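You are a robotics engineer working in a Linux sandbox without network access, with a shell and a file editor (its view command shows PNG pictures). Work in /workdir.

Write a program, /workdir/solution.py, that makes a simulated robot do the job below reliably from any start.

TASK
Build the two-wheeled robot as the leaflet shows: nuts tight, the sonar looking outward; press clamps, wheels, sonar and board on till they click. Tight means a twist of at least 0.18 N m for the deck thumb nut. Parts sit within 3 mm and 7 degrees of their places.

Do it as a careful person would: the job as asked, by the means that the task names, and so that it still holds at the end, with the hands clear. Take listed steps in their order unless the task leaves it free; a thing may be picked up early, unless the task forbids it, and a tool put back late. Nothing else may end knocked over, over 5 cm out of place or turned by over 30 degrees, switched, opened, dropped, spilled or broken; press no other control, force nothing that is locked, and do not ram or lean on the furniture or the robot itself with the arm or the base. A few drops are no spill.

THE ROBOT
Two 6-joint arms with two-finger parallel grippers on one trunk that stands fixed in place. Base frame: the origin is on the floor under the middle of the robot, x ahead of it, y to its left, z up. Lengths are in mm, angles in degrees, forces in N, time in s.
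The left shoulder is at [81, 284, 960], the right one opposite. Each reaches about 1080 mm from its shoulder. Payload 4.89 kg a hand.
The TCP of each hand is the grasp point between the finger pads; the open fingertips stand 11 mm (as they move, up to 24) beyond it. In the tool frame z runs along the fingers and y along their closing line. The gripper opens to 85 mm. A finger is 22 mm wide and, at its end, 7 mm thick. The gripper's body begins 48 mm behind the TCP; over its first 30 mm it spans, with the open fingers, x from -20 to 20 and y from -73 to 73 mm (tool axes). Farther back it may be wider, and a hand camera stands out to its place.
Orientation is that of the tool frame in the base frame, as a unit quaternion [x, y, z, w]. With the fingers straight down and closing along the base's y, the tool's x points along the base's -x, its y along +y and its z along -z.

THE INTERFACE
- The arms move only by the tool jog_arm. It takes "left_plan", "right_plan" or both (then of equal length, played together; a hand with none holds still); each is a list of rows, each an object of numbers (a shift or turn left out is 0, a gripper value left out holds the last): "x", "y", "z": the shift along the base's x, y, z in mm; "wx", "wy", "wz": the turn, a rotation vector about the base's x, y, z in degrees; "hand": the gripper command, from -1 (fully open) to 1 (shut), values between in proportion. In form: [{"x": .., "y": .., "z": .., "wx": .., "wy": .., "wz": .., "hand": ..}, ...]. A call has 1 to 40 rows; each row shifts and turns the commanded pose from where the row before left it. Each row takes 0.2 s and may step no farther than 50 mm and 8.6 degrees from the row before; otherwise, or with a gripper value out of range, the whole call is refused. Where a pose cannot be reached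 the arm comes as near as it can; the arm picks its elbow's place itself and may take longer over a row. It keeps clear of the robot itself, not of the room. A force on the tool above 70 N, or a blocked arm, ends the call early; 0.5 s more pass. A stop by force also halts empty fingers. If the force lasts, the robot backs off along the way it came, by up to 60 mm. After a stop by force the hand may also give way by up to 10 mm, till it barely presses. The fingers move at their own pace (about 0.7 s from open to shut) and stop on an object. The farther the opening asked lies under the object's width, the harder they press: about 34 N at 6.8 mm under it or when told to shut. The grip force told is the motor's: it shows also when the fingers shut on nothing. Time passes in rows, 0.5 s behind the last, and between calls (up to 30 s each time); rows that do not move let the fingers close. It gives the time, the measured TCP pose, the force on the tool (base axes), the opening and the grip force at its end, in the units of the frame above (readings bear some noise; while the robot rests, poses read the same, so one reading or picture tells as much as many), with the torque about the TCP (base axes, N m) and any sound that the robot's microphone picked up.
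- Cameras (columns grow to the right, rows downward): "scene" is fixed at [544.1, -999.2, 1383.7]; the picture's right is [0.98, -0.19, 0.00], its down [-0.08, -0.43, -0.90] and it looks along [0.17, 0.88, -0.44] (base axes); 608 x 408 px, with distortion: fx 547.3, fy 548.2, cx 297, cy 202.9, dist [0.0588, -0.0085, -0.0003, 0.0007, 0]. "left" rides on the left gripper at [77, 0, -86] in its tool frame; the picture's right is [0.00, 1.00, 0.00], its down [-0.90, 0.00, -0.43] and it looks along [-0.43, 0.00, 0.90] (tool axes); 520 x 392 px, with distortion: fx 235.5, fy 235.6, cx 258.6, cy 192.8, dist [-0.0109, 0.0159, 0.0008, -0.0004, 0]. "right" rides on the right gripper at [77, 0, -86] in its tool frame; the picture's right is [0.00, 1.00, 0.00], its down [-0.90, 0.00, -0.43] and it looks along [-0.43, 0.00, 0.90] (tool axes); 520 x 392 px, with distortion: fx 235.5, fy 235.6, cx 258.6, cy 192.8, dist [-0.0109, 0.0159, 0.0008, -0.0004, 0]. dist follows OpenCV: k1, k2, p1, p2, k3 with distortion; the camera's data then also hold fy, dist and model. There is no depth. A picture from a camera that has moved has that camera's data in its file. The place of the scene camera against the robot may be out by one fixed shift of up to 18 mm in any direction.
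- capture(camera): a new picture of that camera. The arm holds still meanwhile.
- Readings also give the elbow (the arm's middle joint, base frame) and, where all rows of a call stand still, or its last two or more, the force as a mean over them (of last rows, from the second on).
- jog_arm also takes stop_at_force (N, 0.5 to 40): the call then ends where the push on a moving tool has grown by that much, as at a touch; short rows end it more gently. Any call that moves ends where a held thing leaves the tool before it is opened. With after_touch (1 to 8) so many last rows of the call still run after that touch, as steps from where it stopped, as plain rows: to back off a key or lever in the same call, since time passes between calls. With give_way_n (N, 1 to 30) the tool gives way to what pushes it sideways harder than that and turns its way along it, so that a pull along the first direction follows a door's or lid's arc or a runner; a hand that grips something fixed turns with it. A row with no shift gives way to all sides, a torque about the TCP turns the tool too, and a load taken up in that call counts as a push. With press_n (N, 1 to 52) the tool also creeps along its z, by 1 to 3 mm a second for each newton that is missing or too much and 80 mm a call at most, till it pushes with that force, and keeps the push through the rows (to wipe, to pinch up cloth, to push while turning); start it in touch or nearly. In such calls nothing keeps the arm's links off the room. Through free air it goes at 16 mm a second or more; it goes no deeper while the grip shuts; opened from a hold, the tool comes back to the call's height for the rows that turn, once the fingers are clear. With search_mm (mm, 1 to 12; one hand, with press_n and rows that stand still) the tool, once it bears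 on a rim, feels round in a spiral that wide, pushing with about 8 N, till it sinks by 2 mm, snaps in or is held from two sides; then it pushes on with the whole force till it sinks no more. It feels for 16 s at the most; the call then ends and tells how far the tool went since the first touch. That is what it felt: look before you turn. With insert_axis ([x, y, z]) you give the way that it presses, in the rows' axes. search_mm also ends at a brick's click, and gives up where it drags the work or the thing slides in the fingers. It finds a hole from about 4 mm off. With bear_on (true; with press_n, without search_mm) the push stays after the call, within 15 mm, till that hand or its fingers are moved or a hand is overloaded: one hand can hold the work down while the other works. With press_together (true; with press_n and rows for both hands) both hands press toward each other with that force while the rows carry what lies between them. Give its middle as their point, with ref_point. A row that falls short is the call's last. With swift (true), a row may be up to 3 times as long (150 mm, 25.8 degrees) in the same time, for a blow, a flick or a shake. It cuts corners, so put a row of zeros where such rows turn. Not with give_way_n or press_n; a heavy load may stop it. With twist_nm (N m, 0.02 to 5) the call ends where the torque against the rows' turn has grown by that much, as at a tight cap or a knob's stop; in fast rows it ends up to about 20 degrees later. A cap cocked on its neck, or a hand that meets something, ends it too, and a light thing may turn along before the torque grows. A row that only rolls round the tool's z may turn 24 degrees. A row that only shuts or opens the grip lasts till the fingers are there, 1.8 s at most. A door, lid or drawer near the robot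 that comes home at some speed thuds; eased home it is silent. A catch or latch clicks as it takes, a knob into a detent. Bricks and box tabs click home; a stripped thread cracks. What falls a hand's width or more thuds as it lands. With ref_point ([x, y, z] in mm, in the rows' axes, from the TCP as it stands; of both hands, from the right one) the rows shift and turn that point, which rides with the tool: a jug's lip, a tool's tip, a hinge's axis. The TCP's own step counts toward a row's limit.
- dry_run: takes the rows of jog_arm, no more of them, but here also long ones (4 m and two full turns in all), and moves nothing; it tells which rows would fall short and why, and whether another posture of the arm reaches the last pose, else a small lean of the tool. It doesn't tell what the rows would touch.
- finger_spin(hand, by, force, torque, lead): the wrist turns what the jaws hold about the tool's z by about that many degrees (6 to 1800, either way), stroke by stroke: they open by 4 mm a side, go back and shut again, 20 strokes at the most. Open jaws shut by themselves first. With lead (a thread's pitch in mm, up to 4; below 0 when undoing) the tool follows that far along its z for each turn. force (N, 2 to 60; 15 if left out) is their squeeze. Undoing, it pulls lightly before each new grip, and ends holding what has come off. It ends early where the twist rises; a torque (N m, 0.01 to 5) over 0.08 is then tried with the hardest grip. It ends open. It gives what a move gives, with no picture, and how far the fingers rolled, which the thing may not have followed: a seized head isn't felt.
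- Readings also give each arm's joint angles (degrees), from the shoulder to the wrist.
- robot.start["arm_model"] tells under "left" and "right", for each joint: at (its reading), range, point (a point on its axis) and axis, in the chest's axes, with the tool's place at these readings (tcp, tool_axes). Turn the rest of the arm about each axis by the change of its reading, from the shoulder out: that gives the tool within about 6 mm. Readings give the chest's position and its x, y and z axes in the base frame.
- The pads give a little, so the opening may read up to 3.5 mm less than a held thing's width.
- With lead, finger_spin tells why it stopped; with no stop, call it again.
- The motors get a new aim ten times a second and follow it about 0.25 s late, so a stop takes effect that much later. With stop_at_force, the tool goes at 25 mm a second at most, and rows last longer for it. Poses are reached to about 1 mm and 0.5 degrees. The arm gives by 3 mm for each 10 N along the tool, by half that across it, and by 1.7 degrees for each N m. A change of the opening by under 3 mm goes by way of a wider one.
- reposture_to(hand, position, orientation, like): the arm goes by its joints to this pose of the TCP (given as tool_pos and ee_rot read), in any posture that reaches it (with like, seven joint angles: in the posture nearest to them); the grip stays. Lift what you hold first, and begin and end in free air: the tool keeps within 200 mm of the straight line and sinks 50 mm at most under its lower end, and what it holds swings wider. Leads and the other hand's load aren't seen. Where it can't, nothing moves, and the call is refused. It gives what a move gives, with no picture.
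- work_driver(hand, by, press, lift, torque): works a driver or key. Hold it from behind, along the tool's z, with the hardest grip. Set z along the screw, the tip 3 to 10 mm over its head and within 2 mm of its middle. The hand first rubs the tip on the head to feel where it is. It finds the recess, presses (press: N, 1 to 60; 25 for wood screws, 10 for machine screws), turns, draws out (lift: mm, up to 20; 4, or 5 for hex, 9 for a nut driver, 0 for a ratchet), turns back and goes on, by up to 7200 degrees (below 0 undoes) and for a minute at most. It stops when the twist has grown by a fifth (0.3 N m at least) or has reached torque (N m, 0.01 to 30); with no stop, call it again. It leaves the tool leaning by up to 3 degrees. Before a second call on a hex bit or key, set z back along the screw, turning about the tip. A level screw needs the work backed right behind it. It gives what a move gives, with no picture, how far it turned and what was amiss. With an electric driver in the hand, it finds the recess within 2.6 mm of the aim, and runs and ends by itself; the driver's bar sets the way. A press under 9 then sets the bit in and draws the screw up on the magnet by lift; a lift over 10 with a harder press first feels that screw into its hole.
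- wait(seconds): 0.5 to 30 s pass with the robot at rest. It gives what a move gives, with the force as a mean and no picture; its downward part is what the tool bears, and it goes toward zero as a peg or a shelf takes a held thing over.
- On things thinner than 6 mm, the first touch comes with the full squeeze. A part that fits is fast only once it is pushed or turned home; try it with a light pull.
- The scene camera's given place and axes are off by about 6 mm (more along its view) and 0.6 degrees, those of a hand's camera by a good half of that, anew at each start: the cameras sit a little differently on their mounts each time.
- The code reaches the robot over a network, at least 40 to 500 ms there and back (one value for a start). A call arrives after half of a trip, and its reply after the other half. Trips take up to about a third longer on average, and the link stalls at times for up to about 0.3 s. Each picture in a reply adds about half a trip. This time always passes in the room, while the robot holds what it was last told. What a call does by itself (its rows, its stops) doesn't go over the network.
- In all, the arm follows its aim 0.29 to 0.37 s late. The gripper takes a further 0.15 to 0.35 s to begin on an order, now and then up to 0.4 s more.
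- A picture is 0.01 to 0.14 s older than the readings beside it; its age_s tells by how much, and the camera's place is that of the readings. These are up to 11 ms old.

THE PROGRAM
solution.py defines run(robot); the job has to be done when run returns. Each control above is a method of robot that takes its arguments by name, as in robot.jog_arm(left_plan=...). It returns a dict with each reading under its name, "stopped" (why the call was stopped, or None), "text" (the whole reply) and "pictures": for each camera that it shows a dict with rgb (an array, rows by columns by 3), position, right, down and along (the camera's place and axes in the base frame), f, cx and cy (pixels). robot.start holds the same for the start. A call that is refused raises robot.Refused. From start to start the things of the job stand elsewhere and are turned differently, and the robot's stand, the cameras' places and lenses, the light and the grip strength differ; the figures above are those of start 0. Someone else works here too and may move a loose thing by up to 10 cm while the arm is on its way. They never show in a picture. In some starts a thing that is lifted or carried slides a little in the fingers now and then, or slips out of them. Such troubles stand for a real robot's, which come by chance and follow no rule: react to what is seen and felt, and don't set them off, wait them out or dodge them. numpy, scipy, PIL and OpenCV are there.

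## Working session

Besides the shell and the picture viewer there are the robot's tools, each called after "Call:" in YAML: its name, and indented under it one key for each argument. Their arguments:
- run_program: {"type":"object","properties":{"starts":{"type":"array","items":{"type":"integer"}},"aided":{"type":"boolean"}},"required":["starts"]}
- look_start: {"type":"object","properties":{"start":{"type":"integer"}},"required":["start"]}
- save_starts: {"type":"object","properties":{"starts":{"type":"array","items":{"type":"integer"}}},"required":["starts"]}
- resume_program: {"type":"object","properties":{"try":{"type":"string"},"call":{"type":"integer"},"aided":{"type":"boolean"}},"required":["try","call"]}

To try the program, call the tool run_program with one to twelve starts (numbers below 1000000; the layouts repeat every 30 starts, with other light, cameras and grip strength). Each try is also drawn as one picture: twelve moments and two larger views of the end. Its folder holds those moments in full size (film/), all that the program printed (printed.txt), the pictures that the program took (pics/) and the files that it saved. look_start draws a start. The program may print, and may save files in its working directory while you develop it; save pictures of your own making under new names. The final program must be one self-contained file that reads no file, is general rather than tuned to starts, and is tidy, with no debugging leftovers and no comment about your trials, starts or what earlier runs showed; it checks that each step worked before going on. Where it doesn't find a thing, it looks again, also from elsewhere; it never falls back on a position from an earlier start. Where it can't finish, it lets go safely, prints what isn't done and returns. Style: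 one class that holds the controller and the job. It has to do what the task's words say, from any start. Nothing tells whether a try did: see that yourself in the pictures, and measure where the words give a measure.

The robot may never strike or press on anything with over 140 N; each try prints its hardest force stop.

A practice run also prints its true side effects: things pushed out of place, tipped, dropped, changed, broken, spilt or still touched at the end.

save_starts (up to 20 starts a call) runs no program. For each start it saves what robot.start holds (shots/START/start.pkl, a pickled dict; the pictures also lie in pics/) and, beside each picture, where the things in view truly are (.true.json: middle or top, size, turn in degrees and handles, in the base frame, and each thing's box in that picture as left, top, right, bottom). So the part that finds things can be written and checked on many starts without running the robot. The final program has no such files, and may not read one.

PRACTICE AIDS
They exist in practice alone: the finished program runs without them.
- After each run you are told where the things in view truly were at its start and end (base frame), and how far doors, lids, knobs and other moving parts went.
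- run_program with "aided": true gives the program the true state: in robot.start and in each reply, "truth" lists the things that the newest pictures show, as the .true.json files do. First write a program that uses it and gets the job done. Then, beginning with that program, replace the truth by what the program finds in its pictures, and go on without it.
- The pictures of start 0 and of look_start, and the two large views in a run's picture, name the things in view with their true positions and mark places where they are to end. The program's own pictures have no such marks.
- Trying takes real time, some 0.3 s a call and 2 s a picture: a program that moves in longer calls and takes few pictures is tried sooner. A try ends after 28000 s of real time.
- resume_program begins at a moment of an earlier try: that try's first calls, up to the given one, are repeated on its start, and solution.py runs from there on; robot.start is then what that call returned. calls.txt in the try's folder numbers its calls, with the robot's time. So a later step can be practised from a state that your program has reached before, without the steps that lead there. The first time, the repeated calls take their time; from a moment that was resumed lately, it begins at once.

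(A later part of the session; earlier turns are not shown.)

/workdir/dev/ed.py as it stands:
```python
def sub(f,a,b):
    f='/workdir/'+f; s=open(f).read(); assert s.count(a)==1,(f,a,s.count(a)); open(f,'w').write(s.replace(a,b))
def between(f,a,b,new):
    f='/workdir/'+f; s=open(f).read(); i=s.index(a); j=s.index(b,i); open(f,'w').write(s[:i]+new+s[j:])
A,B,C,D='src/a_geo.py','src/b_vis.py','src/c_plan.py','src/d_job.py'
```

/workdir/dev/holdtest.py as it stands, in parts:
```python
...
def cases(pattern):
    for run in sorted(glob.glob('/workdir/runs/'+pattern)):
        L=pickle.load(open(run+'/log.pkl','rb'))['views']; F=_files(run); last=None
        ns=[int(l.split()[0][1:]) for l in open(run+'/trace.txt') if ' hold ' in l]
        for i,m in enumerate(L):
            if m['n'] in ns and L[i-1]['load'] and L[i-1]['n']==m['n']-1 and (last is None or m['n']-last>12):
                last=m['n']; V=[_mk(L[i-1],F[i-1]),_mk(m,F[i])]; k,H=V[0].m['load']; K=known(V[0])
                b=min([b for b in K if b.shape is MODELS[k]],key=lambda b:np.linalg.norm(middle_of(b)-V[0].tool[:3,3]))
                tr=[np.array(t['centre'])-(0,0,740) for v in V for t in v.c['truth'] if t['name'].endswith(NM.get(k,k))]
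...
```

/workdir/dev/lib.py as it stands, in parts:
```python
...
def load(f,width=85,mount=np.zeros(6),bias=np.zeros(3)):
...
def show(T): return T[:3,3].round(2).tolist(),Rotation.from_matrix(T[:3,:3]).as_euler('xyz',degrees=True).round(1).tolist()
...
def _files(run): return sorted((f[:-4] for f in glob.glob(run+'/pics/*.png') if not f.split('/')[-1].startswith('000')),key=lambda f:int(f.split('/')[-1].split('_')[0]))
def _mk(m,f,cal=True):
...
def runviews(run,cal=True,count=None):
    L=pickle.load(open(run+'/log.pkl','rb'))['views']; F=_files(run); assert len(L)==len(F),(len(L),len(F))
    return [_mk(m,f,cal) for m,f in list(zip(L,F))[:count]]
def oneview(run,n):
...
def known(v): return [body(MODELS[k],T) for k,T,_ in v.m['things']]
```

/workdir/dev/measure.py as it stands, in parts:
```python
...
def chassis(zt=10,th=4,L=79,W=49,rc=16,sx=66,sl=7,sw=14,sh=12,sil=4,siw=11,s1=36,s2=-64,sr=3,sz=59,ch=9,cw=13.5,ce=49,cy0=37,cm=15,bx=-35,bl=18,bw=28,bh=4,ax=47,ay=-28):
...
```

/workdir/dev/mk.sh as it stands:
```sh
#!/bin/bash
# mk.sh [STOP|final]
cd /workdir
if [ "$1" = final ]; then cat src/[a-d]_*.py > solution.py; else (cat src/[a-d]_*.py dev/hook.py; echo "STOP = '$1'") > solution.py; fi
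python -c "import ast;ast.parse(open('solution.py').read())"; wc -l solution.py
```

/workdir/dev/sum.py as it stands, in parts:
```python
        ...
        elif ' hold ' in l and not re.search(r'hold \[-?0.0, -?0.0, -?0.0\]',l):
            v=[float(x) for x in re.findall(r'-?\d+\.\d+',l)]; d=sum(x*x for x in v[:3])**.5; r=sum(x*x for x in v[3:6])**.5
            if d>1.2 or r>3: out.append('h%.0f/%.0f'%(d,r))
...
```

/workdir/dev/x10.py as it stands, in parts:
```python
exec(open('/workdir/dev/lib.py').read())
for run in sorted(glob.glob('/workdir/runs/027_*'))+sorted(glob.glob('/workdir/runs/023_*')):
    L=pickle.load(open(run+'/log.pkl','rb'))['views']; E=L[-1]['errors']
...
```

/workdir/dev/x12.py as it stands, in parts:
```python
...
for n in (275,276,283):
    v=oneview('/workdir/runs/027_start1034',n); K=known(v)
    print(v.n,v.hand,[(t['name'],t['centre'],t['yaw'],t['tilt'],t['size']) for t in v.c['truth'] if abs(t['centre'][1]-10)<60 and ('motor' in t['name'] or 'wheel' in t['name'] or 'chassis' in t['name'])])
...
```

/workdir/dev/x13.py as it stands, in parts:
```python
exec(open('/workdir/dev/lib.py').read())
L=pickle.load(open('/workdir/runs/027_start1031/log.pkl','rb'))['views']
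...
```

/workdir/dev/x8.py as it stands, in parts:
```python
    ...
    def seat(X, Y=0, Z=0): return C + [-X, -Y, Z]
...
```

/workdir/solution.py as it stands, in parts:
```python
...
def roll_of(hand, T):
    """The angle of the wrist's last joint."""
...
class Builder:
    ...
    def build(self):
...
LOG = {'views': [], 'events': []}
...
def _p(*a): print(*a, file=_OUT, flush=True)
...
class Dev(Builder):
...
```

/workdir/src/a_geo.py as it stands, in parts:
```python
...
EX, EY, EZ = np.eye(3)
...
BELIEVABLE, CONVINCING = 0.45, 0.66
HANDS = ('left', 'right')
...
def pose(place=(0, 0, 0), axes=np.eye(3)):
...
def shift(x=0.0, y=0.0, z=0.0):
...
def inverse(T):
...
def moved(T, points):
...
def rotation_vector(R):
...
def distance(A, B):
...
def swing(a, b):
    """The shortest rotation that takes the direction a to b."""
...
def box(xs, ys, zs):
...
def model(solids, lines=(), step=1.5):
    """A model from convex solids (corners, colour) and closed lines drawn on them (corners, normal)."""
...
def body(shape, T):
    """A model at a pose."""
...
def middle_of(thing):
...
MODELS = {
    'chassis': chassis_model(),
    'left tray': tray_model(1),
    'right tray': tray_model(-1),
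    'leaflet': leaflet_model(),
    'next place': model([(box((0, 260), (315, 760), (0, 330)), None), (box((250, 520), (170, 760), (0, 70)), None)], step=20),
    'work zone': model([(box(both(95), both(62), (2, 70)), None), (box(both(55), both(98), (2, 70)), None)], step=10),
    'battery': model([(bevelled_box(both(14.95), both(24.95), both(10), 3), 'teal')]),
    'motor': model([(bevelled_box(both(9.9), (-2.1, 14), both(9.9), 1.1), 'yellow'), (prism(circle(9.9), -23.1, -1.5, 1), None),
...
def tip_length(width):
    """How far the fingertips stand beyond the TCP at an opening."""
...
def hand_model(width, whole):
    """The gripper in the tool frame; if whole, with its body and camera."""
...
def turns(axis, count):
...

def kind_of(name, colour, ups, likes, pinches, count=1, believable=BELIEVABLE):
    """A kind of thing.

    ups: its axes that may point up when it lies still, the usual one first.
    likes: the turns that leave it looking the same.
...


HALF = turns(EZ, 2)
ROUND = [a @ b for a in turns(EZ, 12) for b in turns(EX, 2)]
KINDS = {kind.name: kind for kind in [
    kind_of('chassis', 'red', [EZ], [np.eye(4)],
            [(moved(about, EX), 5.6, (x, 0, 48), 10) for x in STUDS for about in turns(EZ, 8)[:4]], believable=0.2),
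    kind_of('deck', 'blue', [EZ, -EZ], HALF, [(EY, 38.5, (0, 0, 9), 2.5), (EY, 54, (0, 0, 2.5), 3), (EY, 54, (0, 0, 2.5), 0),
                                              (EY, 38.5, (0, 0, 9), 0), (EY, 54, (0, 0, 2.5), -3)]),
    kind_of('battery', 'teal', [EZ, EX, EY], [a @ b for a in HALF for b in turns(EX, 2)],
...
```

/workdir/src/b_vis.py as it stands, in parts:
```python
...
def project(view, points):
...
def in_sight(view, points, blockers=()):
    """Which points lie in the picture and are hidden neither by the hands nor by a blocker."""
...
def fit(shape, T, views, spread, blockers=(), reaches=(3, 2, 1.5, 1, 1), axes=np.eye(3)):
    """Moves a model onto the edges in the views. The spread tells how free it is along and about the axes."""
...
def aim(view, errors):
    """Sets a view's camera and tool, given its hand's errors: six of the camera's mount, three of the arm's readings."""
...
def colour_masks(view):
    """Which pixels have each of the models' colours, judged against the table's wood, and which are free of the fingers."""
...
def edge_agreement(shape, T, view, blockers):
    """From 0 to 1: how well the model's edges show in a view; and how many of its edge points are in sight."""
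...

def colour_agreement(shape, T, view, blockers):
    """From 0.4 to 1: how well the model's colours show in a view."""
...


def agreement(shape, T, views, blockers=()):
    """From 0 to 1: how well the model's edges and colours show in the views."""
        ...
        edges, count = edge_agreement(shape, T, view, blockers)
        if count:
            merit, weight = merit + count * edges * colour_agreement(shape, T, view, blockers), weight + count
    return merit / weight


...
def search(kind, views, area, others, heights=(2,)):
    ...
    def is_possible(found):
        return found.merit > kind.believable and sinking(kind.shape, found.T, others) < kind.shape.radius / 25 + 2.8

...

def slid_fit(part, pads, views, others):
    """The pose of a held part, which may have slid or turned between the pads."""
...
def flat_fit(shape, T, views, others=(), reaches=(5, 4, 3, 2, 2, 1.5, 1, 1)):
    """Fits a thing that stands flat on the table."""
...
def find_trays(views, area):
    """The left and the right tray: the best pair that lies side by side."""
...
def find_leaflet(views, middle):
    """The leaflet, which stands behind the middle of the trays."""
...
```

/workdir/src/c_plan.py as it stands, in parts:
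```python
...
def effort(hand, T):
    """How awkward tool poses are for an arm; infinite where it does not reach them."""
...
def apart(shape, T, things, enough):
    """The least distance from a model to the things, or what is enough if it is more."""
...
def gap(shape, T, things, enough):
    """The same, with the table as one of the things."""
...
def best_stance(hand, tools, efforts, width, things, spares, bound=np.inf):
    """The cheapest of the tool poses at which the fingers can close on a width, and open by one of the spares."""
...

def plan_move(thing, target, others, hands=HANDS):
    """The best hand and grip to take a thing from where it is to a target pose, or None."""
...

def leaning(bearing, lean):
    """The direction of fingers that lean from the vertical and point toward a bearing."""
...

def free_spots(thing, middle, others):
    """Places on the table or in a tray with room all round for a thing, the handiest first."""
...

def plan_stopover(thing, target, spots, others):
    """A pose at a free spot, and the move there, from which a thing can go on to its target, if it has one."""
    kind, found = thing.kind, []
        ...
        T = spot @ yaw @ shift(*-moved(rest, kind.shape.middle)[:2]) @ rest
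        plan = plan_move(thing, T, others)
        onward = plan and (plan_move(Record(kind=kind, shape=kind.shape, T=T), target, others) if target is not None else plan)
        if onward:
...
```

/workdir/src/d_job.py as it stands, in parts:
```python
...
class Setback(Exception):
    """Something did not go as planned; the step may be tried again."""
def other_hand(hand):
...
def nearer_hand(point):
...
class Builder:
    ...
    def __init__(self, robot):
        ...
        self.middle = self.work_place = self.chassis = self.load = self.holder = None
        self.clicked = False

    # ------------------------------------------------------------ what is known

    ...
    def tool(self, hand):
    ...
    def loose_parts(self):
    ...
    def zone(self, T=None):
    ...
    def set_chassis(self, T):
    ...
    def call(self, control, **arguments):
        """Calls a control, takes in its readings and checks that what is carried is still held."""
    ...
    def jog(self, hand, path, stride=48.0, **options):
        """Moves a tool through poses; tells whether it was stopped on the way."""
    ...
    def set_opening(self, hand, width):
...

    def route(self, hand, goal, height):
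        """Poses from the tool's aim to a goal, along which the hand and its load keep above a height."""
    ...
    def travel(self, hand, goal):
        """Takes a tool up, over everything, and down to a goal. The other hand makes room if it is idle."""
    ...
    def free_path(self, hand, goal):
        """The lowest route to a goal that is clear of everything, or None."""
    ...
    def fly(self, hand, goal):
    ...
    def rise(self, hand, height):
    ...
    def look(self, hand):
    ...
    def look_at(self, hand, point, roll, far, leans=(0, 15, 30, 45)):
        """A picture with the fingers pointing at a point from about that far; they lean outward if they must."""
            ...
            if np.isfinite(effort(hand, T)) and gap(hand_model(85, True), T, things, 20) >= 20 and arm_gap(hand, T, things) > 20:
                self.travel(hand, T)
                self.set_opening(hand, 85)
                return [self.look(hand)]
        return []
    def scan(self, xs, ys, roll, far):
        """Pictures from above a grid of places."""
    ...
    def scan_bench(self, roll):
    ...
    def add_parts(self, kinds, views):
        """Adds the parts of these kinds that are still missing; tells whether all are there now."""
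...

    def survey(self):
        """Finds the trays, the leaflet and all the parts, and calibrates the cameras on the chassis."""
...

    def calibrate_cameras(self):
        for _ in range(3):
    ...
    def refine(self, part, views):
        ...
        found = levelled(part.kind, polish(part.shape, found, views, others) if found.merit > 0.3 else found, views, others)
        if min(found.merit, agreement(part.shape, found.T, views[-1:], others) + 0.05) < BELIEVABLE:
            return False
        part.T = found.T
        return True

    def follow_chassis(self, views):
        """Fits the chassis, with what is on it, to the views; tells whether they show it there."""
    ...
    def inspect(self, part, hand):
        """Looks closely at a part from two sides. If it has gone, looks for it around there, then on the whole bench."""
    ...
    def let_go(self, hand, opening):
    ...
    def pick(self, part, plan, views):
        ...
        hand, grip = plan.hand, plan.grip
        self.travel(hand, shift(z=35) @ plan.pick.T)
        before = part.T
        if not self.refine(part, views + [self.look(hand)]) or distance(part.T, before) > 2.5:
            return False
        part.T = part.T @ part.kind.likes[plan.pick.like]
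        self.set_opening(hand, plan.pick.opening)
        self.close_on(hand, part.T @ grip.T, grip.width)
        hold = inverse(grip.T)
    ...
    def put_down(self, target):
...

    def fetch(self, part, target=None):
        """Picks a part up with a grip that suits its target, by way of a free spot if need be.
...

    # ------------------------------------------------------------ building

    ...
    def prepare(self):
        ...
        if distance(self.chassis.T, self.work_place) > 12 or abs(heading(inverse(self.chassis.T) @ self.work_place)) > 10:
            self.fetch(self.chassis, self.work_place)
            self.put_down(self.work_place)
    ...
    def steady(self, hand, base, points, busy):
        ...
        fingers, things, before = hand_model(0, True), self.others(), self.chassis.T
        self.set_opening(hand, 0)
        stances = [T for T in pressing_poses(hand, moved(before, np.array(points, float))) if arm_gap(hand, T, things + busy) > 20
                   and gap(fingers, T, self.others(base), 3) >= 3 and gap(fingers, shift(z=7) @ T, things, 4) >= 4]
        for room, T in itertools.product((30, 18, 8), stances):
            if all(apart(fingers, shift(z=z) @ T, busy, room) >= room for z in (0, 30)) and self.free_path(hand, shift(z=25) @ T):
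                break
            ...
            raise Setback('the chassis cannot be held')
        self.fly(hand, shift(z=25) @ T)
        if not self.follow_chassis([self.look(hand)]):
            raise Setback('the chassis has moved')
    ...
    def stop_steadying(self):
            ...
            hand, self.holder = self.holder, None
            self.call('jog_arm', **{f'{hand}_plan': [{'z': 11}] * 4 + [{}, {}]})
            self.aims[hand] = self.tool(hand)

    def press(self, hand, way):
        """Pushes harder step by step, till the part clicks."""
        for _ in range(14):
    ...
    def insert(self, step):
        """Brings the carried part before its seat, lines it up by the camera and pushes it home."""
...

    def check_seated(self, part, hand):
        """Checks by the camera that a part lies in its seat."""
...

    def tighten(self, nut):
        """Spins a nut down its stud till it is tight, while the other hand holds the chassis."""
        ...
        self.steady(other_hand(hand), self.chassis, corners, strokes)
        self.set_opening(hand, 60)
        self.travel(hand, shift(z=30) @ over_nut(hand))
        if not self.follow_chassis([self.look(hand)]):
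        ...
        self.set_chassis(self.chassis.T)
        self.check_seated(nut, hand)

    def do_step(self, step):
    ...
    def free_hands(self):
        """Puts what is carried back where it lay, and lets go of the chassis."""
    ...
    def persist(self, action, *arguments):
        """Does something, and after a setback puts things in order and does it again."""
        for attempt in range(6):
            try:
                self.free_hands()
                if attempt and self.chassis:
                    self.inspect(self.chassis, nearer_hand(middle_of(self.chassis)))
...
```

View /workdir/pics/m.png

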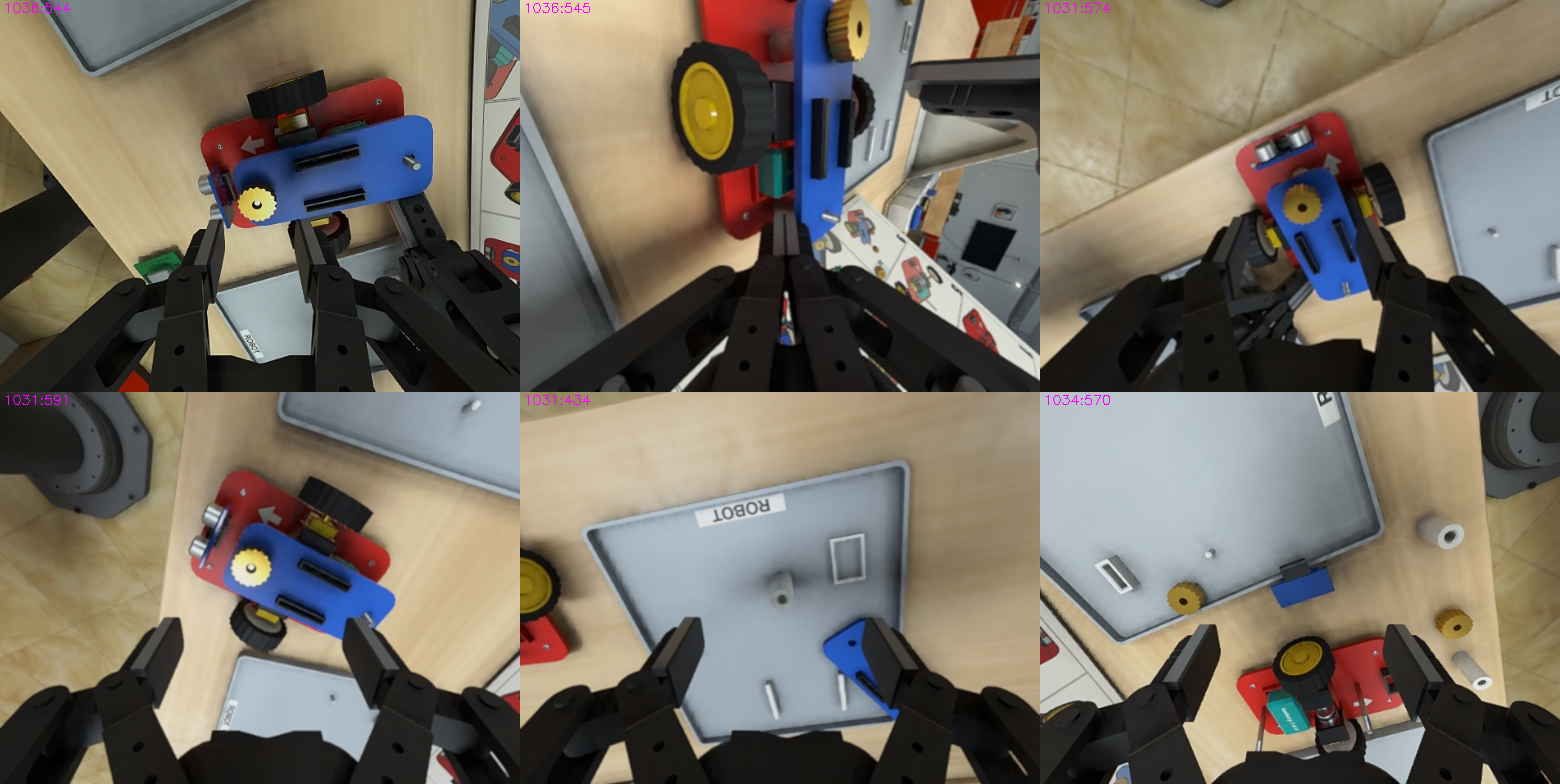

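```bash
cd /workdir && cat > /tmp/e.py <<'EOF'
exec(open('/workdir/dev/ed.py').read())
# kinds
between(A,"def kind_of(","HALF = turns",'''def kind_of(name, colour, ups, likes, pinches, count=1, believable=BELIEVABLE, leeway=4.0):
    """A kind of thing.

    ups: its axes that may point up when it lies still, the usual one first.
    likes: the turns that leave it looking the same.
    pinches: (closing axis, width, point between the pads, how far the fingertips pass that point), the best first.
    believable, leeway: the least agreement of a fit, and how deep it may seem to sink into other things.
    """
    shape, grips = MODELS[name], []
    for rank, (axis, width, point, depth) in enumerate(pinches):
        for about, side, aside in itertools.product(turns(axis, 36), (1, -1), (0, -4.5, 4.5)):
            along = moved(about, -EZ if abs(axis[2]) < 0.5 else EX)
            T = pose(point, np.c_[np.cross(side * axis, along), side * axis, along]) @ shift(aside, 0, depth - tip_length(width))
            grips.append(Record(T=T, width=width, cost=0.9 * rank + 0.6 * abs(aside)))
    rests = [shift(z=-moved(swing(up, EZ), shape.corners)[:, 2].min()) @ swing(up, EZ) for up in ups]
    return Record(name=name, shape=shape, colour=colour, count=count, believable=believable, leeway=leeway, rests=rests,
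                  likes=np.array(likes), grips=grips, tools=np.array(likes) @ np.array([grip.T for grip in grips])[:, None])


''')
sub(A,"believable=0.2),","believable=0.25, leeway=15),")
sub(A,"(EY, 38.5, (0, 0, 9), 0), (EY, 54, (0, 0, 2.5), -3)]),","(EY, 38.5, (0, 0, 9), 0), (EY, 54, (0, 0, 2.5), -3)], leeway=5.6),")
sub(A,"    'battery': model(","    'holder room': model([(box((-70, 30), (-80, -10), (60, 250)), None)], step=20),\n    'battery': model(")
sub(B,"< kind.shape.radius / 25 + 2.8","< kind.leeway")
# colours
between(B,"def colour_agreement(","def agreement(",'''def colour_hits(shape, T, view, blockers):
    """For spots of the model that are in sight: whether the view shows their colour."""
    spots, normals = moved(T, shape.spots), shape.normals @ T[:3, :3].T
    lit = (shape.colours != 'white') | (normals[:, 2] > 0.5)
    shown = np.flatnonzero(lit & (((view.camera[:3, 3] - spots) * normals).sum(1) > 0))
    shown = shown[::1 + len(shown) // 150]
    shown = shown[in_sight(view, spots[shown], [body(shape, T), *blockers])]
    masks, pixels = colour_masks(view), project(view, spots[shown]).round().astype(int)
    return [masks[name][row, column] for name, (column, row) in zip(shape.colours[shown], pixels)]


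''')
sub(B,"""        if count:
            merit, weight = merit + count * edges * colour_agreement(shape, T, view, blockers), weight + count
""","""        hits = colour_hits(shape, T, view, blockers)
        merit += count * edges * min(1, 0.4 + np.mean(hits) if hits else 0.7)
        weight += count
""")
sub(B,"def slid_fit(",'''def yellow_side_found(shape, T, views, others):
    """Of a wheel's pose and its reverse, which have the same edges, the one whose colours show."""
    return max((T @ half for half in HALF), key=lambda T: np.mean([0, *itertools.chain(*(colour_hits(shape, T, view, others) for view in views))]))


def slid_fit(''')
# goals
between(C,"def plan_move(","def leaning(",'''def goal_at(T, hands=HANDS, reserved=()):
    """A pose for a thing, with the hands that may bring it there and the room that they must leave free."""
    return Record(T=T, hands=hands, reserved=reserved)


def plan_move(thing, goal, others):
    """The best hand and grip to take a thing from where it is to a goal, or None."""
    kind, options, best, bound = thing.kind, [], None, np.inf
    at_start, at_goal = [thing, *others], [body(kind.shape, goal.T), *goal.reserved, *others]
    for hand in goal.hands:
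        picks, puts = thing.T @ kind.tools, goal.T @ kind.tools
        for grip, *stances in zip(kind.grips, picks, effort(hand, picks), puts, effort(hand, puts)):
            options.append((grip.cost + stances[1].min() + stances[3].min(), hand, grip, *stances))
    for least, hand, grip, picks, pick_efforts, puts, put_efforts in sorted(options, key=lambda option: option[0]):
        if least >= bound:
            break
        pick = best_stance(hand, picks, pick_efforts, grip.width, at_start, (16, 11, 7), bound - least + pick_efforts.min())
        put = pick and best_stance(hand, puts, put_efforts, grip.width, at_goal, (10, 6), bound - grip.cost - pick.cost)
        if put:
            bound = grip.cost + pick.cost + put.cost
            best = Record(hand=hand, grip=grip, pick=pick, put=put, cost=bound)
    return best


''')
sub(C,"def plan_stopover(thing, target, spots, others):","def plan_stopover(thing, goal, spots, others):")
sub(C,"can go on to its target, if","can go on to its goal, if")
sub(C,"plan = plan_move(thing, T, others)","plan = plan_move(thing, goal_at(T), others)")
sub(C,"T=T), target, others) if target is not None else plan)","T=T), goal, others) if goal else plan)")
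between(D,"    def fetch(self","    # ------------------------------------------------------------ building",'''    def fetch(self, part, goal=None):
        """Picks a part up with a grip that suits its goal, by way of a free spot if need be.
        With no goal, it is only moved to a free spot."""
        for _ in range(7):
            plan = goal and plan_move(part, goal, self.others(part))
            views = self.inspect(part, plan.hand if plan else nearer_hand(middle_of(part)))
            others, spot = self.others(part), None
            plan = goal and plan_move(part, goal, others)
            if not plan:
                spots = itertools.islice(free_spots(part, self.middle, others + [self.zone(), self.zone(self.work_place)]), 12)
                spot, plan = plan_stopover(part, goal, list(spots), others)
            if not plan:
                raise Setback(f'the {part.kind.name} cannot be gripped')
            if self.pick(part, plan, views):
                if spot is not None:
                    self.put_down(spot)
                if spot is None or not goal:
                    return
        raise Setback(f'the {part.kind.name} could not be picked up')

''')
sub(D,"self.fetch(self.chassis, self.work_place)","self.fetch(self.chassis, goal_at(self.work_place))")
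# openings
sub(D,"    def route(self",'''    def reshape(self, hand, width):
        """Opens or shuts the empty fingers, after rising as far as they need for it."""
        shapes = [hand_model(round(between), False) for between in np.linspace(self.width(hand), width, 4)]
        if abs(self.width(hand) - width) > 1.5:
            for height in range(0, 150, 15):
                if all(gap(shape, shift(z=height) @ self.aims[hand], self.others(), 6) >= 6 for shape in shapes):
                    break
            if height:
                self.rise(hand, height)
            self.set_opening(hand, width)

    def route(self''')
sub(D,'''                self.travel(hand, T)
                self.set_opening(hand, 85)
''','''                self.reshape(hand, 85)
                self.travel(hand, T)
''')
sub(D,"        self.set_opening(hand, 85)\n        for T in watching","        self.reshape(hand, 85)\n        for T in watching")
sub(D,'''        self.travel(hand, shift(z=35) @ plan.pick.T)
''','''        self.reshape(hand, plan.pick.opening)
        self.travel(hand, shift(z=35) @ plan.pick.T)
''')
sub(D,"        self.set_opening(hand, plan.pick.opening)\n","")
# refine
between(D,"        if min(found.merit, agreement(part.shape","        part.T = found.T\n        return True",'''        if agreement(part.shape, found.T, views[:2], others) < BELIEVABLE or edge_agreement(part.shape, found.T, views[-1], others)[0] < 0.35:
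            return False
''')
sub(D,"        part.T = found.T\n        return True","        part.T = yellow_side_found(part.shape, found.T, views, others) if part.kind.name == 'wheel' else found.T\n        return True")
sub(D,"or distance(part.T, before) > 2.5:","or distance(part.T, before) > 2.5 or np.linalg.norm(rotation_vector(inverse(before) @ part.T)) > 30:")
# survey
between(D,"    def survey(self):","    def calibrate_cameras",'''    def set_fixtures(self, views):
        trays = find_trays(views, ((400, 1100), (-640, 600)))
        if not trays:
            raise Setback('the trays are not to be seen')
        self.middle = (trays[0].T[:3, 3] + trays[1].T[:3, 3]) / 2
        self.fixtures = [*trays, body(MODELS['next place'], pose(trays[0].T[:3, 3])), *filter(None, [find_leaflet(views, self.middle)])]

    def survey(self):
        """Finds the trays, the leaflet and all the parts, and calibrates the cameras on the chassis."""
        self.parts, self.fixtures, self.chassis = [], [], None
        views = self.scan([570, 770], [130, -130], 30 * self.attempt, 200)
        self.set_fixtures(views)
        views += self.scan_bench(0)
        self.set_fixtures(views)
        if not (self.add_parts([KINDS['chassis']], views) or self.add_parts([KINDS['chassis']], self.scan_bench(60))):
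            raise Setback('the chassis is not to be seen')
        self.chassis = self.parts[0]
        self.calibrate_cameras()
        for view in views:
            aim(view, self.errors[HANDS.index(view.hand)])
        for fixture in self.fixtures[:2]:
            fixture.T = flat_fit(fixture.shape, fixture.T, views).T
        for roll in (60, -60):
            if self.add_parts(KINDS.values(), views):
                return
            views += self.scan_bench(roll)
        self.add_parts(KINDS.values(), views)

''')
sub(D,"        self.clicked = False\n\n","        self.clicked, self.attempt = False, 0\n\n")
sub(D,"        for attempt in range(6):\n            try:\n                self.free_hands()\n                if attempt and self.chassis:","        for self.attempt in range(6):\n            try:\n                self.free_hands()\n                if self.attempt and self.chassis:")
# holder
sub(D,"        self.set_opening(hand, 0)\n        stances","        self.reshape(hand, 0)\n        stances")
sub(D,'''            if all(apart(fingers, shift(z=z) @ T, busy, room) >= room for z in (0, 30)) and self.free_path(hand, shift(z=25) @ T):''',
'''            if all(apart(fingers, near, busy, room) >= room for near in (T, backed_off(T))) and self.free_path(hand, backed_off(T)):''')
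sub(D,"        self.fly(hand, shift(z=25) @ T)\n","        self.fly(hand, backed_off(T))\n")
sub(D,'''            self.call('jog_arm', **{f'{hand}_plan': [{'z': 11}] * 4 + [{}, {}]})
            self.aims[hand] = self.tool(hand)
''','''            self.aims[hand] = self.tool(hand)
            self.jog(hand, [shift(z=10) @ self.aims[hand], shift(z=10) @ backed_off(self.aims[hand])], 8)
            self.aims[hand] = self.tool(hand)
''')
sub(C,"def free_spots(",'''def backed_off(T):
    return shift(z=10) @ T @ shift(z=-25)


def free_spots(''')
# seats and steps
between(D,"    def check_seated(","    def tighten(",'''    def is_seated(self, part, hand):
        """Tells by the cameras whether a part lies in its seat."""
        views = [self.look(hand), self.look(other_hand(hand))]
        for roll in (-60, 60, None):
            if self.follow_chassis(views):
                others = self.others(part)
                T = fit(part.shape, part.T, views, (1, 1, 1, 2, 2, 2), others)
                error = inverse(part.T) @ T
                if (agreement(part.shape, T, views, others) > BELIEVABLE and np.linalg.norm(error[:3, 3]) < 2.2
                        and np.linalg.norm(rotation_vector(error)) < 5):
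                    return True
            if roll is not None:
                views += self.look_at(hand, middle_of(part), roll, 95)
        return False

    def choose_part(self, step, target):
        """The loose part that suits a step best; the bench is searched again if none is known."""
        if not any(part.kind is step.kind for part in self.loose_parts()):
            self.add_parts([step.kind], self.scan_bench(25 * self.attempt - 50))
        choice = [part for part in self.loose_parts() if part.kind is step.kind]
        if not choice:
            raise Setback(f'no {step.kind.name} was found')
        twins = [other for other in self.steps if other.kind is step.kind and other.part is None and other is not step]
        return min(choice, key=lambda part: distance(part.T, target) - sum(distance(part.T, self.chassis.T @ twin.seat) for twin in twins))

    def mount(self, step):
        goal = goal_at(self.chassis.T @ step.seat)
        if step.kind.name == 'wheel':
            room = self.chassis.T @ shift(y=0 if step.seat[1, 3] > 0 else 90)
            goal = goal_at(goal.T, [nearer_hand(goal.T[:3, 3] - room[:3, 3] if step.seat[1, 3] > 0 else goal.T[:3, 3] - self.chassis.T[:3, 3])], [body(MODELS['holder room'], room)])
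        part = self.choose_part(step, goal.T)
        self.fetch(part, goal)
        hand = self.load.hand
        self.insert(step)
        self.let_go(hand, self.load.opening)
        self.stop_steadying()
        part.seat = step.seat
        self.set_chassis(self.chassis.T)
        if not (step.clicks or self.is_seated(part, hand)):
            part.seat = None
            raise Setback(f'the {part.kind.name} does not lie in its seat')
        step.part = part

''')
sub(D,"[nearer_hand(goal.T[:3, 3] - room[:3, 3] if step.seat[1, 3] > 0 else goal.T[:3, 3] - self.chassis.T[:3, 3])]","[nearer_hand(goal.T[:3, 3] - self.chassis.T[:3, 3])]")
sub(D,"        self.check_seated(nut, hand)\n","        if not self.is_seated(nut, hand):\n            raise Setback('the nut is not down on the deck')\n")
sub(D,"        self.set_opening(hand, 60)\n","        self.reshape(hand, 60)\n")
EOF
python /tmp/e.py; cat > dev/x14.py <<'EOF'
exec(open('/workdir/dev/lib.py').read())
sh=MODELS['wheel']
for run in sorted(glob.glob('/workdir/runs/027_*'))+sorted(glob.glob('/workdir/runs/023_*')):
    out=[]
    for l in open(run+'/trace.txt'):
        if 'refine wheel True' in l and l.count("'")==4:
            n=int(l.split()[0][1:]); L=pickle.load(open(run+'/log.pkl','rb'))['views']; F=_files(run); i=[m['n'] for m in L].index(n); V=[_mk(L[j],F[j]) for j in (i-1,i)]
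            x=[float(a) for a in re.findall(r'-?\d+\.\d+',l)[:6]]; T=pose(x[:3],Rotation.from_euler('xyz',x[3:],degrees=True).as_matrix())
            O=[b for b in known(V[1]) if distance(b.T,T)>15]
            out.append('%d:%s'%(n,'/'.join('%.2f'%np.mean([0,*itertools.chain(*(colour_hits(sh,T@h,v,O) for v in V))]) for h in HALF)))
    print(run[-4:],' '.join(out))
v=oneview('/workdir/runs/027_start1034',570); K=known(v); s=[b for b in K if b.shape is MODELS['sonar']][0]; O=[b for b in K if b is not s]; ch=[b for b in K if b.shape is MODELS['chassis']][0]
s.kind=KINDS['sonar']; s.T=pose([737.3,-81.5,12.3],Rotation.from_euler('xyz',[179.4,80.7,-93.8],degrees=True).as_matrix())
t=time.time(); p=plan_move(s,goal_at(ch.T@shift(68.2,0,36)),O); print(p and (p.hand,p.cost,p.grip.cost),time.time()-t)
t=time.time(); p=plan_move(s,goal_at(shift(-60,-200,20)@s.T),O); print(p and (p.hand,p.cost,p.grip.cost),time.time()-t)
EOF
OMP_NUM_THREADS=1 python dev/x14.py 2>&1 | sed 's/, / /g; s/np.float64//g'
```

```text
1030 295:0.95/0.60 329:0.94/0.59 364:0.93/0.57 388:0.94/0.61
1031 242:0.98/0.65 272:0.91/0.65 306:0.91/0.66 343:0.93/0.57
1032 
1033 258:0.83/0.66 287:0.80/0.63 316:0.80/0.64 344:0.80/0.65 373:0.96/0.61 405:0.93/0.58
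1034 254:0.66/0.96 377:0.64/0.95 498:0.95/0.62 536:0.95/0.60
1035 
1036 230:0.97/0.66 268:0.94/0.67 303:0.96/0.63
1037 
1021 
1022 253:0.94/0.66 330:0.96/0.65 371:0.95/0.64 411:0.93/0.54
1026 
1029 212:0.97/0.64 291:0.93/0.63 414:0.95/0.63 451:0.91/0.57 497:0.93/0.58 544:0.89/0.58 669:0.88/0.61 697:0.92/0.59 826:0.93/0.59
None 0.02861642837524414
('right' (4.253117341035454) 2.6999999999999997) 0.5821881294250488
```

```bash
cd /workdir && cat > dev/nuttest.py <<'EOF'

class Nut(Dev):
    def __init__(s,r):
        Dev.__init__(s,r); s.steps=[x for x in s.steps if x.kind.name in ('pillar','deck','nut')]; s.k=0; s.sp=0
    def state(s,tag,hand):
        o=other_hand(hand); R=s.readings; tr=s.robot.capture(camera=o).get('truth') or []
        _p('   ',tag,'t%.0f'%R['t'],'roll %.0f w%.0f'%(roll_of(hand,s.tool(hand)),s.width(hand)),s.tool(hand)[:3,3].round(1).tolist(),R[hand+'_ft_force'],R[hand+'_wrist_torque'],'| H',s.tool(o)[:3,3].round(1).tolist(),R[o+'_ft_force'],[(t['centre'],t['yaw']) for t in tr if 'chassis' in t['name']])
    def call(s,control,**a):
        if control!='finger_spin': return Dev.call(s,control,**a)
        hand=a['hand']; s.sp+=1
        if s.sp<3:
            r=Dev.call(s,control,**a); s.state('spin',hand); return r
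        s.sp=0; s.k+=1
        if s.k==1:
            r=Dev.call(s,control,**a); s.state('A',hand); _p(r['text'][-400:]); return r
        s.set_opening(hand,-5); s.state('grip',hand)
        for i in range(12):
            r=Dev.call(s,'jog_arm',**{hand+'_plan':[{'wz':-3,'z':-0.008}]*5+[{}]*2},twist_nm=0.3); s.state('B%d'%i,hand)
            if r['stopped']: break
        s.aims[hand]=s.tool(hand); r['stopped']='torque asked'; return r
Dev0=Dev
def run(robot):
    d=Nut(robot)
    try: d.build()
    except Exception: _p(traceback.format_exc()); print(traceback.format_exc()[-600:])
    _p('end'); pickle.dump(LOG, open('log.pkl', 'wb'))
EOF
dev/mk.sh; cat dev/nuttest.py >> solution.py
```

```text
1510 solution.py
```

Call:
run_program:
  starts: [1031,1032,1035,1037]
  aided: true

```text
start 1031: the program ran to its end; ended at 1280 s after 422 calls; force stops 1, the hardest at 70 N; side effects: none; picture: runs/028_start1031/film.png
truly, at the start (base frame, mm): robot chassis middle [831.0, 32.0, 770.0], turned -6.0 degrees; drive motor middle [663.0, 197.0, 754.0], turned -90.0 degrees; deck pillar middle [670.0, 261.0, 760.0], turned 64.0 degrees; drive motor middle [693.0, -140.0, 754.0], turned -83.0 degrees; deck pillar middle [625.0, -193.0, 756.0], turned 14.0 degrees; battery pack middle [752.0, 166.0, 754.0], turned -104.0 degrees; top deck middle [777.0, 339.0, 756.0], turned -56.0 degrees; motor clamp middle [605.0, 429.0, 754.0], turned 32.0 degrees; motor clamp middle [782.0, -354.0, 754.0], turned 143.0 degrees; drive wheel middle [662.0, 313.0, 770.0], turned 72.0 degrees; drive wheel middle [695.0, -256.0, 770.0], turned 69.0 degrees; deck thumb nut middle [944.0, 303.0, 747.0], turned -26.0 degrees; deck thumb nut middle [651.0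, -117.0, 751.0], turned 91.0 degrees; control board middle [799.0, -259.0, 753.0], turned 154.0 degrees; sonar head middle [695.0, -5.0, 747.0], turned 115.0 degrees; first robot tray middle [727.0, 244.0, 747.0], turned -89.0 degrees
truly, at the end (base frame, mm): robot chassis middle [632.0, 33.0, 770.0], turned -94.0 degrees; drive motor middle [663.0, 197.0, 754.0], turned -91.0 degrees; deck pillar middle [696.0, 28.0, 768.0], turned 22.0 degrees; drive motor middle [693.0, -140.0, 754.0], turned -86.0 degrees; deck pillar middle [596.0, 35.0, 768.0], turned 39.0 degrees; battery pack middle [752.0, 166.0, 754.0], turned -104.0 degrees; top deck middle [646.0, 31.0, 790.0], turned -94.0 degrees; motor clamp middle [605.0, 429.0, 754.0], turned 32.0 degrees; motor clamp middle [782.0, -354.0, 754.0], turned 143.0 degrees; drive wheel middle [662.0, 313.0, 770.0], turned 84.0 degrees; drive wheel middle [695.0, -256.0, 770.0], turned 70.0 degrees; deck thumb nut middle [696.0, 29.0, 796.0], turned -71.0 degrees; deck thumb nut middle [596.0, 36.0, 796.0], turned 90.0 degrees; control board middle [799.0, -259.0, 753.0], turned 154.0 degrees; sonar head middle [581.0, -129.0, 747.0], turned 90.0 degrees; first robot tray middle [727.0, 244.0, 747.0], turned -89.0 degrees
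Setback: the deck slipped out of the fingers.
Setback: the deck slipped out of the fingers.
Setback: the nut is not tight.
Setback: the nut is not tight.

start 1032: the program ran to its end; ended at 825 s after 287 calls; force stops 0; side effects: none; picture: runs/028_start1032/film.png
truly, at the start (base frame, mm): robot chassis middle [842.0, 20.0, 770.0], turned -64.0 degrees; drive motor middle [725.0, 198.0, 754.0], turned -90.0 degrees; deck pillar middle [653.0, 312.0, 756.0], turned -132.0 degrees; drive motor middle [725.0, -159.0, 754.0], turned -87.0 degrees; deck pillar middle [734.0, -398.0, 756.0], turned 116.0 degrees; battery pack middle [634.0, 235.0, 750.0], turned 22.0 degrees; top deck middle [905.0, 298.0, 757.0], turned 72.0 degrees; motor clamp middle [671.0, 86.0, 754.0], turned 168.0 degrees; motor clamp middle [684.0, -3.0, 754.0], turned 13.0 degrees; drive wheel middle [725.0, 315.0, 770.0], turned 70.0 degrees; drive wheel middle [725.0, -275.0, 770.0], turned 69.0 degrees; deck thumb nut middle [707.0, 403.0, 747.0], turned -56.0 degrees; deck thumb nut middle [968.0, -272.0, 747.0], turned 172.0 degrees; control board middle [826.0, -324.0, 752.0], turned 84.0 degrees; sonar head middle [640.0, -202.0, 747.0], turned -141.0 degrees; first robot tray middle [790.0, 245.0, 747.0], turned -90.0 degrees
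truly, at the end (base frame, mm): robot chassis middle [675.0, 20.0, 770.0], turned -90.0 degrees; deck pillar middle [653.0, 312.0, 756.0], turned -132.0 degrees; drive motor middle [725.0, -159.0, 754.0], turned -87.0 degrees; deck pillar middle [734.0, -398.0, 756.0], turned 116.0 degrees; battery pack middle [634.0, 235.0, 750.0], turned 22.0 degrees; motor clamp middle [791.0, 218.0, 758.0], turned -90.0 degrees; motor clamp middle [791.0, -182.0, 758.0], turned 0.0 degrees; drive wheel middle [725.0, 315.0, 770.0], turned 70.0 degrees; drive wheel middle [725.0, -275.0, 770.0], turned 69.0 degrees; deck thumb nut middle [707.0, 403.0, 747.0], turned -56.0 degrees; deck thumb nut middle [968.0, -272.0, 747.0], turned 172.0 degrees; control board middle [826.0, -324.0, 752.0], turned 84.0 degrees; sonar head middle [640.0, -202.0, 747.0], turned -141.0 degrees; first robot tray middle [790.0, 245.0, 747.0], turned -90.0 degrees; second robot tray middle [790.0, -205.0, 747.0], turned -90.0 degrees
Setback: the pillar cannot be gripped.
Setback: the pillar cannot be gripped.
Setback: the pillar cannot be gripped.
Setback: the pillar cannot be gripped.
Setback: the pillar cannot be gripped.
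Setback: the pillar cannot be gripped.
Not done: pillar, pillar, deck, nut, nut

start 1035: the program ran to its end; ended at 704 s after 200 calls; force stops 0; side effects: none; picture: runs/028_start1035/film.png
truly, at the start (base frame, mm): robot chassis middle [806.0, -108.0, 770.0], turned 79.0 degrees; drive motor middle [725.0, 98.0, 754.0], turned -95.0 degrees; deck pillar middle [922.0, -141.0, 756.0], turned -49.0 degrees; drive motor middle [744.0, -262.0, 754.0], turned -87.0 degrees; deck pillar middle [715.0, -316.0, 760.0], turned -170.0 degrees; battery pack middle [651.0, -14.0, 750.0], turned -6.0 degrees; top deck middle [647.0, 123.0, 754.0], turned 19.0 degrees; motor clamp middle [761.0, 315.0, 754.0], turned 5.0 degrees; motor clamp middle [648.0, -66.0, 754.0], turned -54.0 degrees; drive wheel middle [725.0, 215.0, 770.0], turned 71.0 degrees; drive wheel middle [743.0, -379.0, 770.0], turned 68.0 degrees; deck thumb nut middle [762.0, 22.0, 747.0], turned -90.0 degrees; deck thumb nut middle [799.0, -227.0, 751.0], turned 165.0 degrees; control board middle [638.0, -138.0, 749.0], turned 135.0 degrees; sonar head middle [635.0, -235.0, 747.0], turned -69.0 degrees; second robot tray middle [809.0, -309.0, 747.0], turned -90.0 degrees
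truly, at the end (base frame, mm): robot chassis middle [767.0, -95.0, 770.0], turned -90.0 degrees; drive motor middle [725.0, 98.0, 754.0], turned -95.0 degrees; deck pillar middle [922.0, -141.0, 756.0], turned -49.0 degrees; drive motor middle [744.0, -262.0, 754.0], turned -87.0 degrees; deck pillar middle [709.0, -322.0, 752.0], turned -123.0 degrees; battery pack middle [651.0, -14.0, 750.0], turned -6.0 degrees; top deck middle [647.0, 123.0, 754.0], turned 19.0 degrees; motor clamp middle [761.0, 315.0, 754.0], turned 5.0 degrees; motor clamp middle [648.0, -66.0, 754.0], turned -54.0 degrees; drive wheel middle [725.0, 215.0, 770.0], turned 71.0 degrees; drive wheel middle [743.0, -379.0, 770.0], turned 68.0 degrees; deck thumb nut middle [762.0, 22.0, 747.0], turned -90.0 degrees; deck thumb nut middle [799.0, -227.0, 751.0], turned 165.0 degrees; control board middle [638.0, -138.0, 749.0], turned 135.0 degrees; sonar head middle [635.0, -235.0, 747.0], turned -69.0 degrees; second robot tray middle [809.0, -309.0, 747.0], turned -90.0 degrees
Setback: the sonar cannot be gripped.
Setback: the fingers met something on their way down.
Setback: the pillar cannot be gripped.
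Setback: the pillar cannot be gripped.
Setback: the pillar cannot be gripped.
Setback: the pillar cannot be gripped.
Setback: the pillar cannot be gripped.
Setback: the pillar cannot be gripped.
Not done: pillar, pillar, deck, nut, nut

start 1037: the program ran to its end; ended at 788 s after 243 calls; force stops 0; side effects: none; picture: runs/028_start1037/film.png
truly, at the start (base frame, mm): robot chassis middle [720.0, -130.0, 770.0], turned -90.0 degrees; drive motor middle [637.0, 59.0, 754.0], turned -86.0 degrees; deck pillar middle [669.0, 73.0, 760.0], turned -156.0 degrees; drive motor middle [617.0, -323.0, 754.0], turned -72.0 degrees; deck pillar middle [561.0, -178.0, 756.0], turned -118.0 degrees; battery pack middle [581.0, -124.0, 750.0], turned 15.0 degrees; top deck middle [795.0, 190.0, 758.0], turned -91.0 degrees; motor clamp middle [818.0, -40.0, 754.0], turned 79.0 degrees; motor clamp middle [771.0, -196.0, 751.0], turned -147.0 degrees; drive wheel middle [628.0, 175.0, 770.0], turned 75.0 degrees; drive wheel middle [641.0, -437.0, 770.0], turned 80.0 degrees; deck thumb nut middle [552.0, 95.0, 747.0], turned -18.0 degrees; deck thumb nut middle [611.0, -403.0, 751.0], turned -165.0 degrees; control board middle [618.0, -475.0, 753.0], turned 103.0 degrees; sonar head middle [738.0, -350.0, 751.0], turned -155.0 degrees; second robot tray middle [690.0, -355.0, 747.0], turned -78.0 degrees
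truly, at the end (base frame, mm): robot chassis middle [665.0, -122.0, 770.0], turned -90.0 degrees; drive motor middle [637.0, 59.0, 754.0], turned -86.0 degrees; deck pillar middle [669.0, 73.0, 760.0], turned -156.0 degrees; drive motor middle [623.0, -321.0, 754.0], turned -175.0 degrees; deck pillar middle [629.0, -122.0, 768.0], turned -114.0 degrees; battery pack middle [543.0, -47.0, 750.0], turned 26.0 degrees; top deck middle [795.0, 190.0, 758.0], turned -91.0 degrees; motor clamp middle [818.0, -40.0, 754.0], turned 79.0 degrees; motor clamp middle [771.0, -196.0, 751.0], turned -147.0 degrees; drive wheel middle [628.0, 175.0, 770.0], turned 75.0 degrees; drive wheel middle [649.0, -435.0, 770.0], turned -168.0 degrees; deck thumb nut middle [552.0, 95.0, 747.0], turned -18.0 degrees; deck thumb nut middle [618.0, -401.0, 751.0], turned -164.0 degrees; control board middle [625.0, -474.0, 753.0], turned 103.0 degrees; sonar head middle [744.0, -348.0, 751.0], turned -155.0 degrees; second robot tray middle [696.0, -353.0, 747.0], turned -78.0 degrees
Setback: the battery slipped out of the fingers.
Setback: the pillar cannot be gripped.
Setback: the pillar cannot be gripped.
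Setback: the fingers did not close on the part.
Setback: the pillar cannot be gripped.
Setback: the pillar cannot be gripped.
Setback: the pillar cannot be gripped.
Setback: the pillar cannot be gripped.
Setback: the pillar cannot be gripped.
Not done: pillar, deck, nut, nut
```

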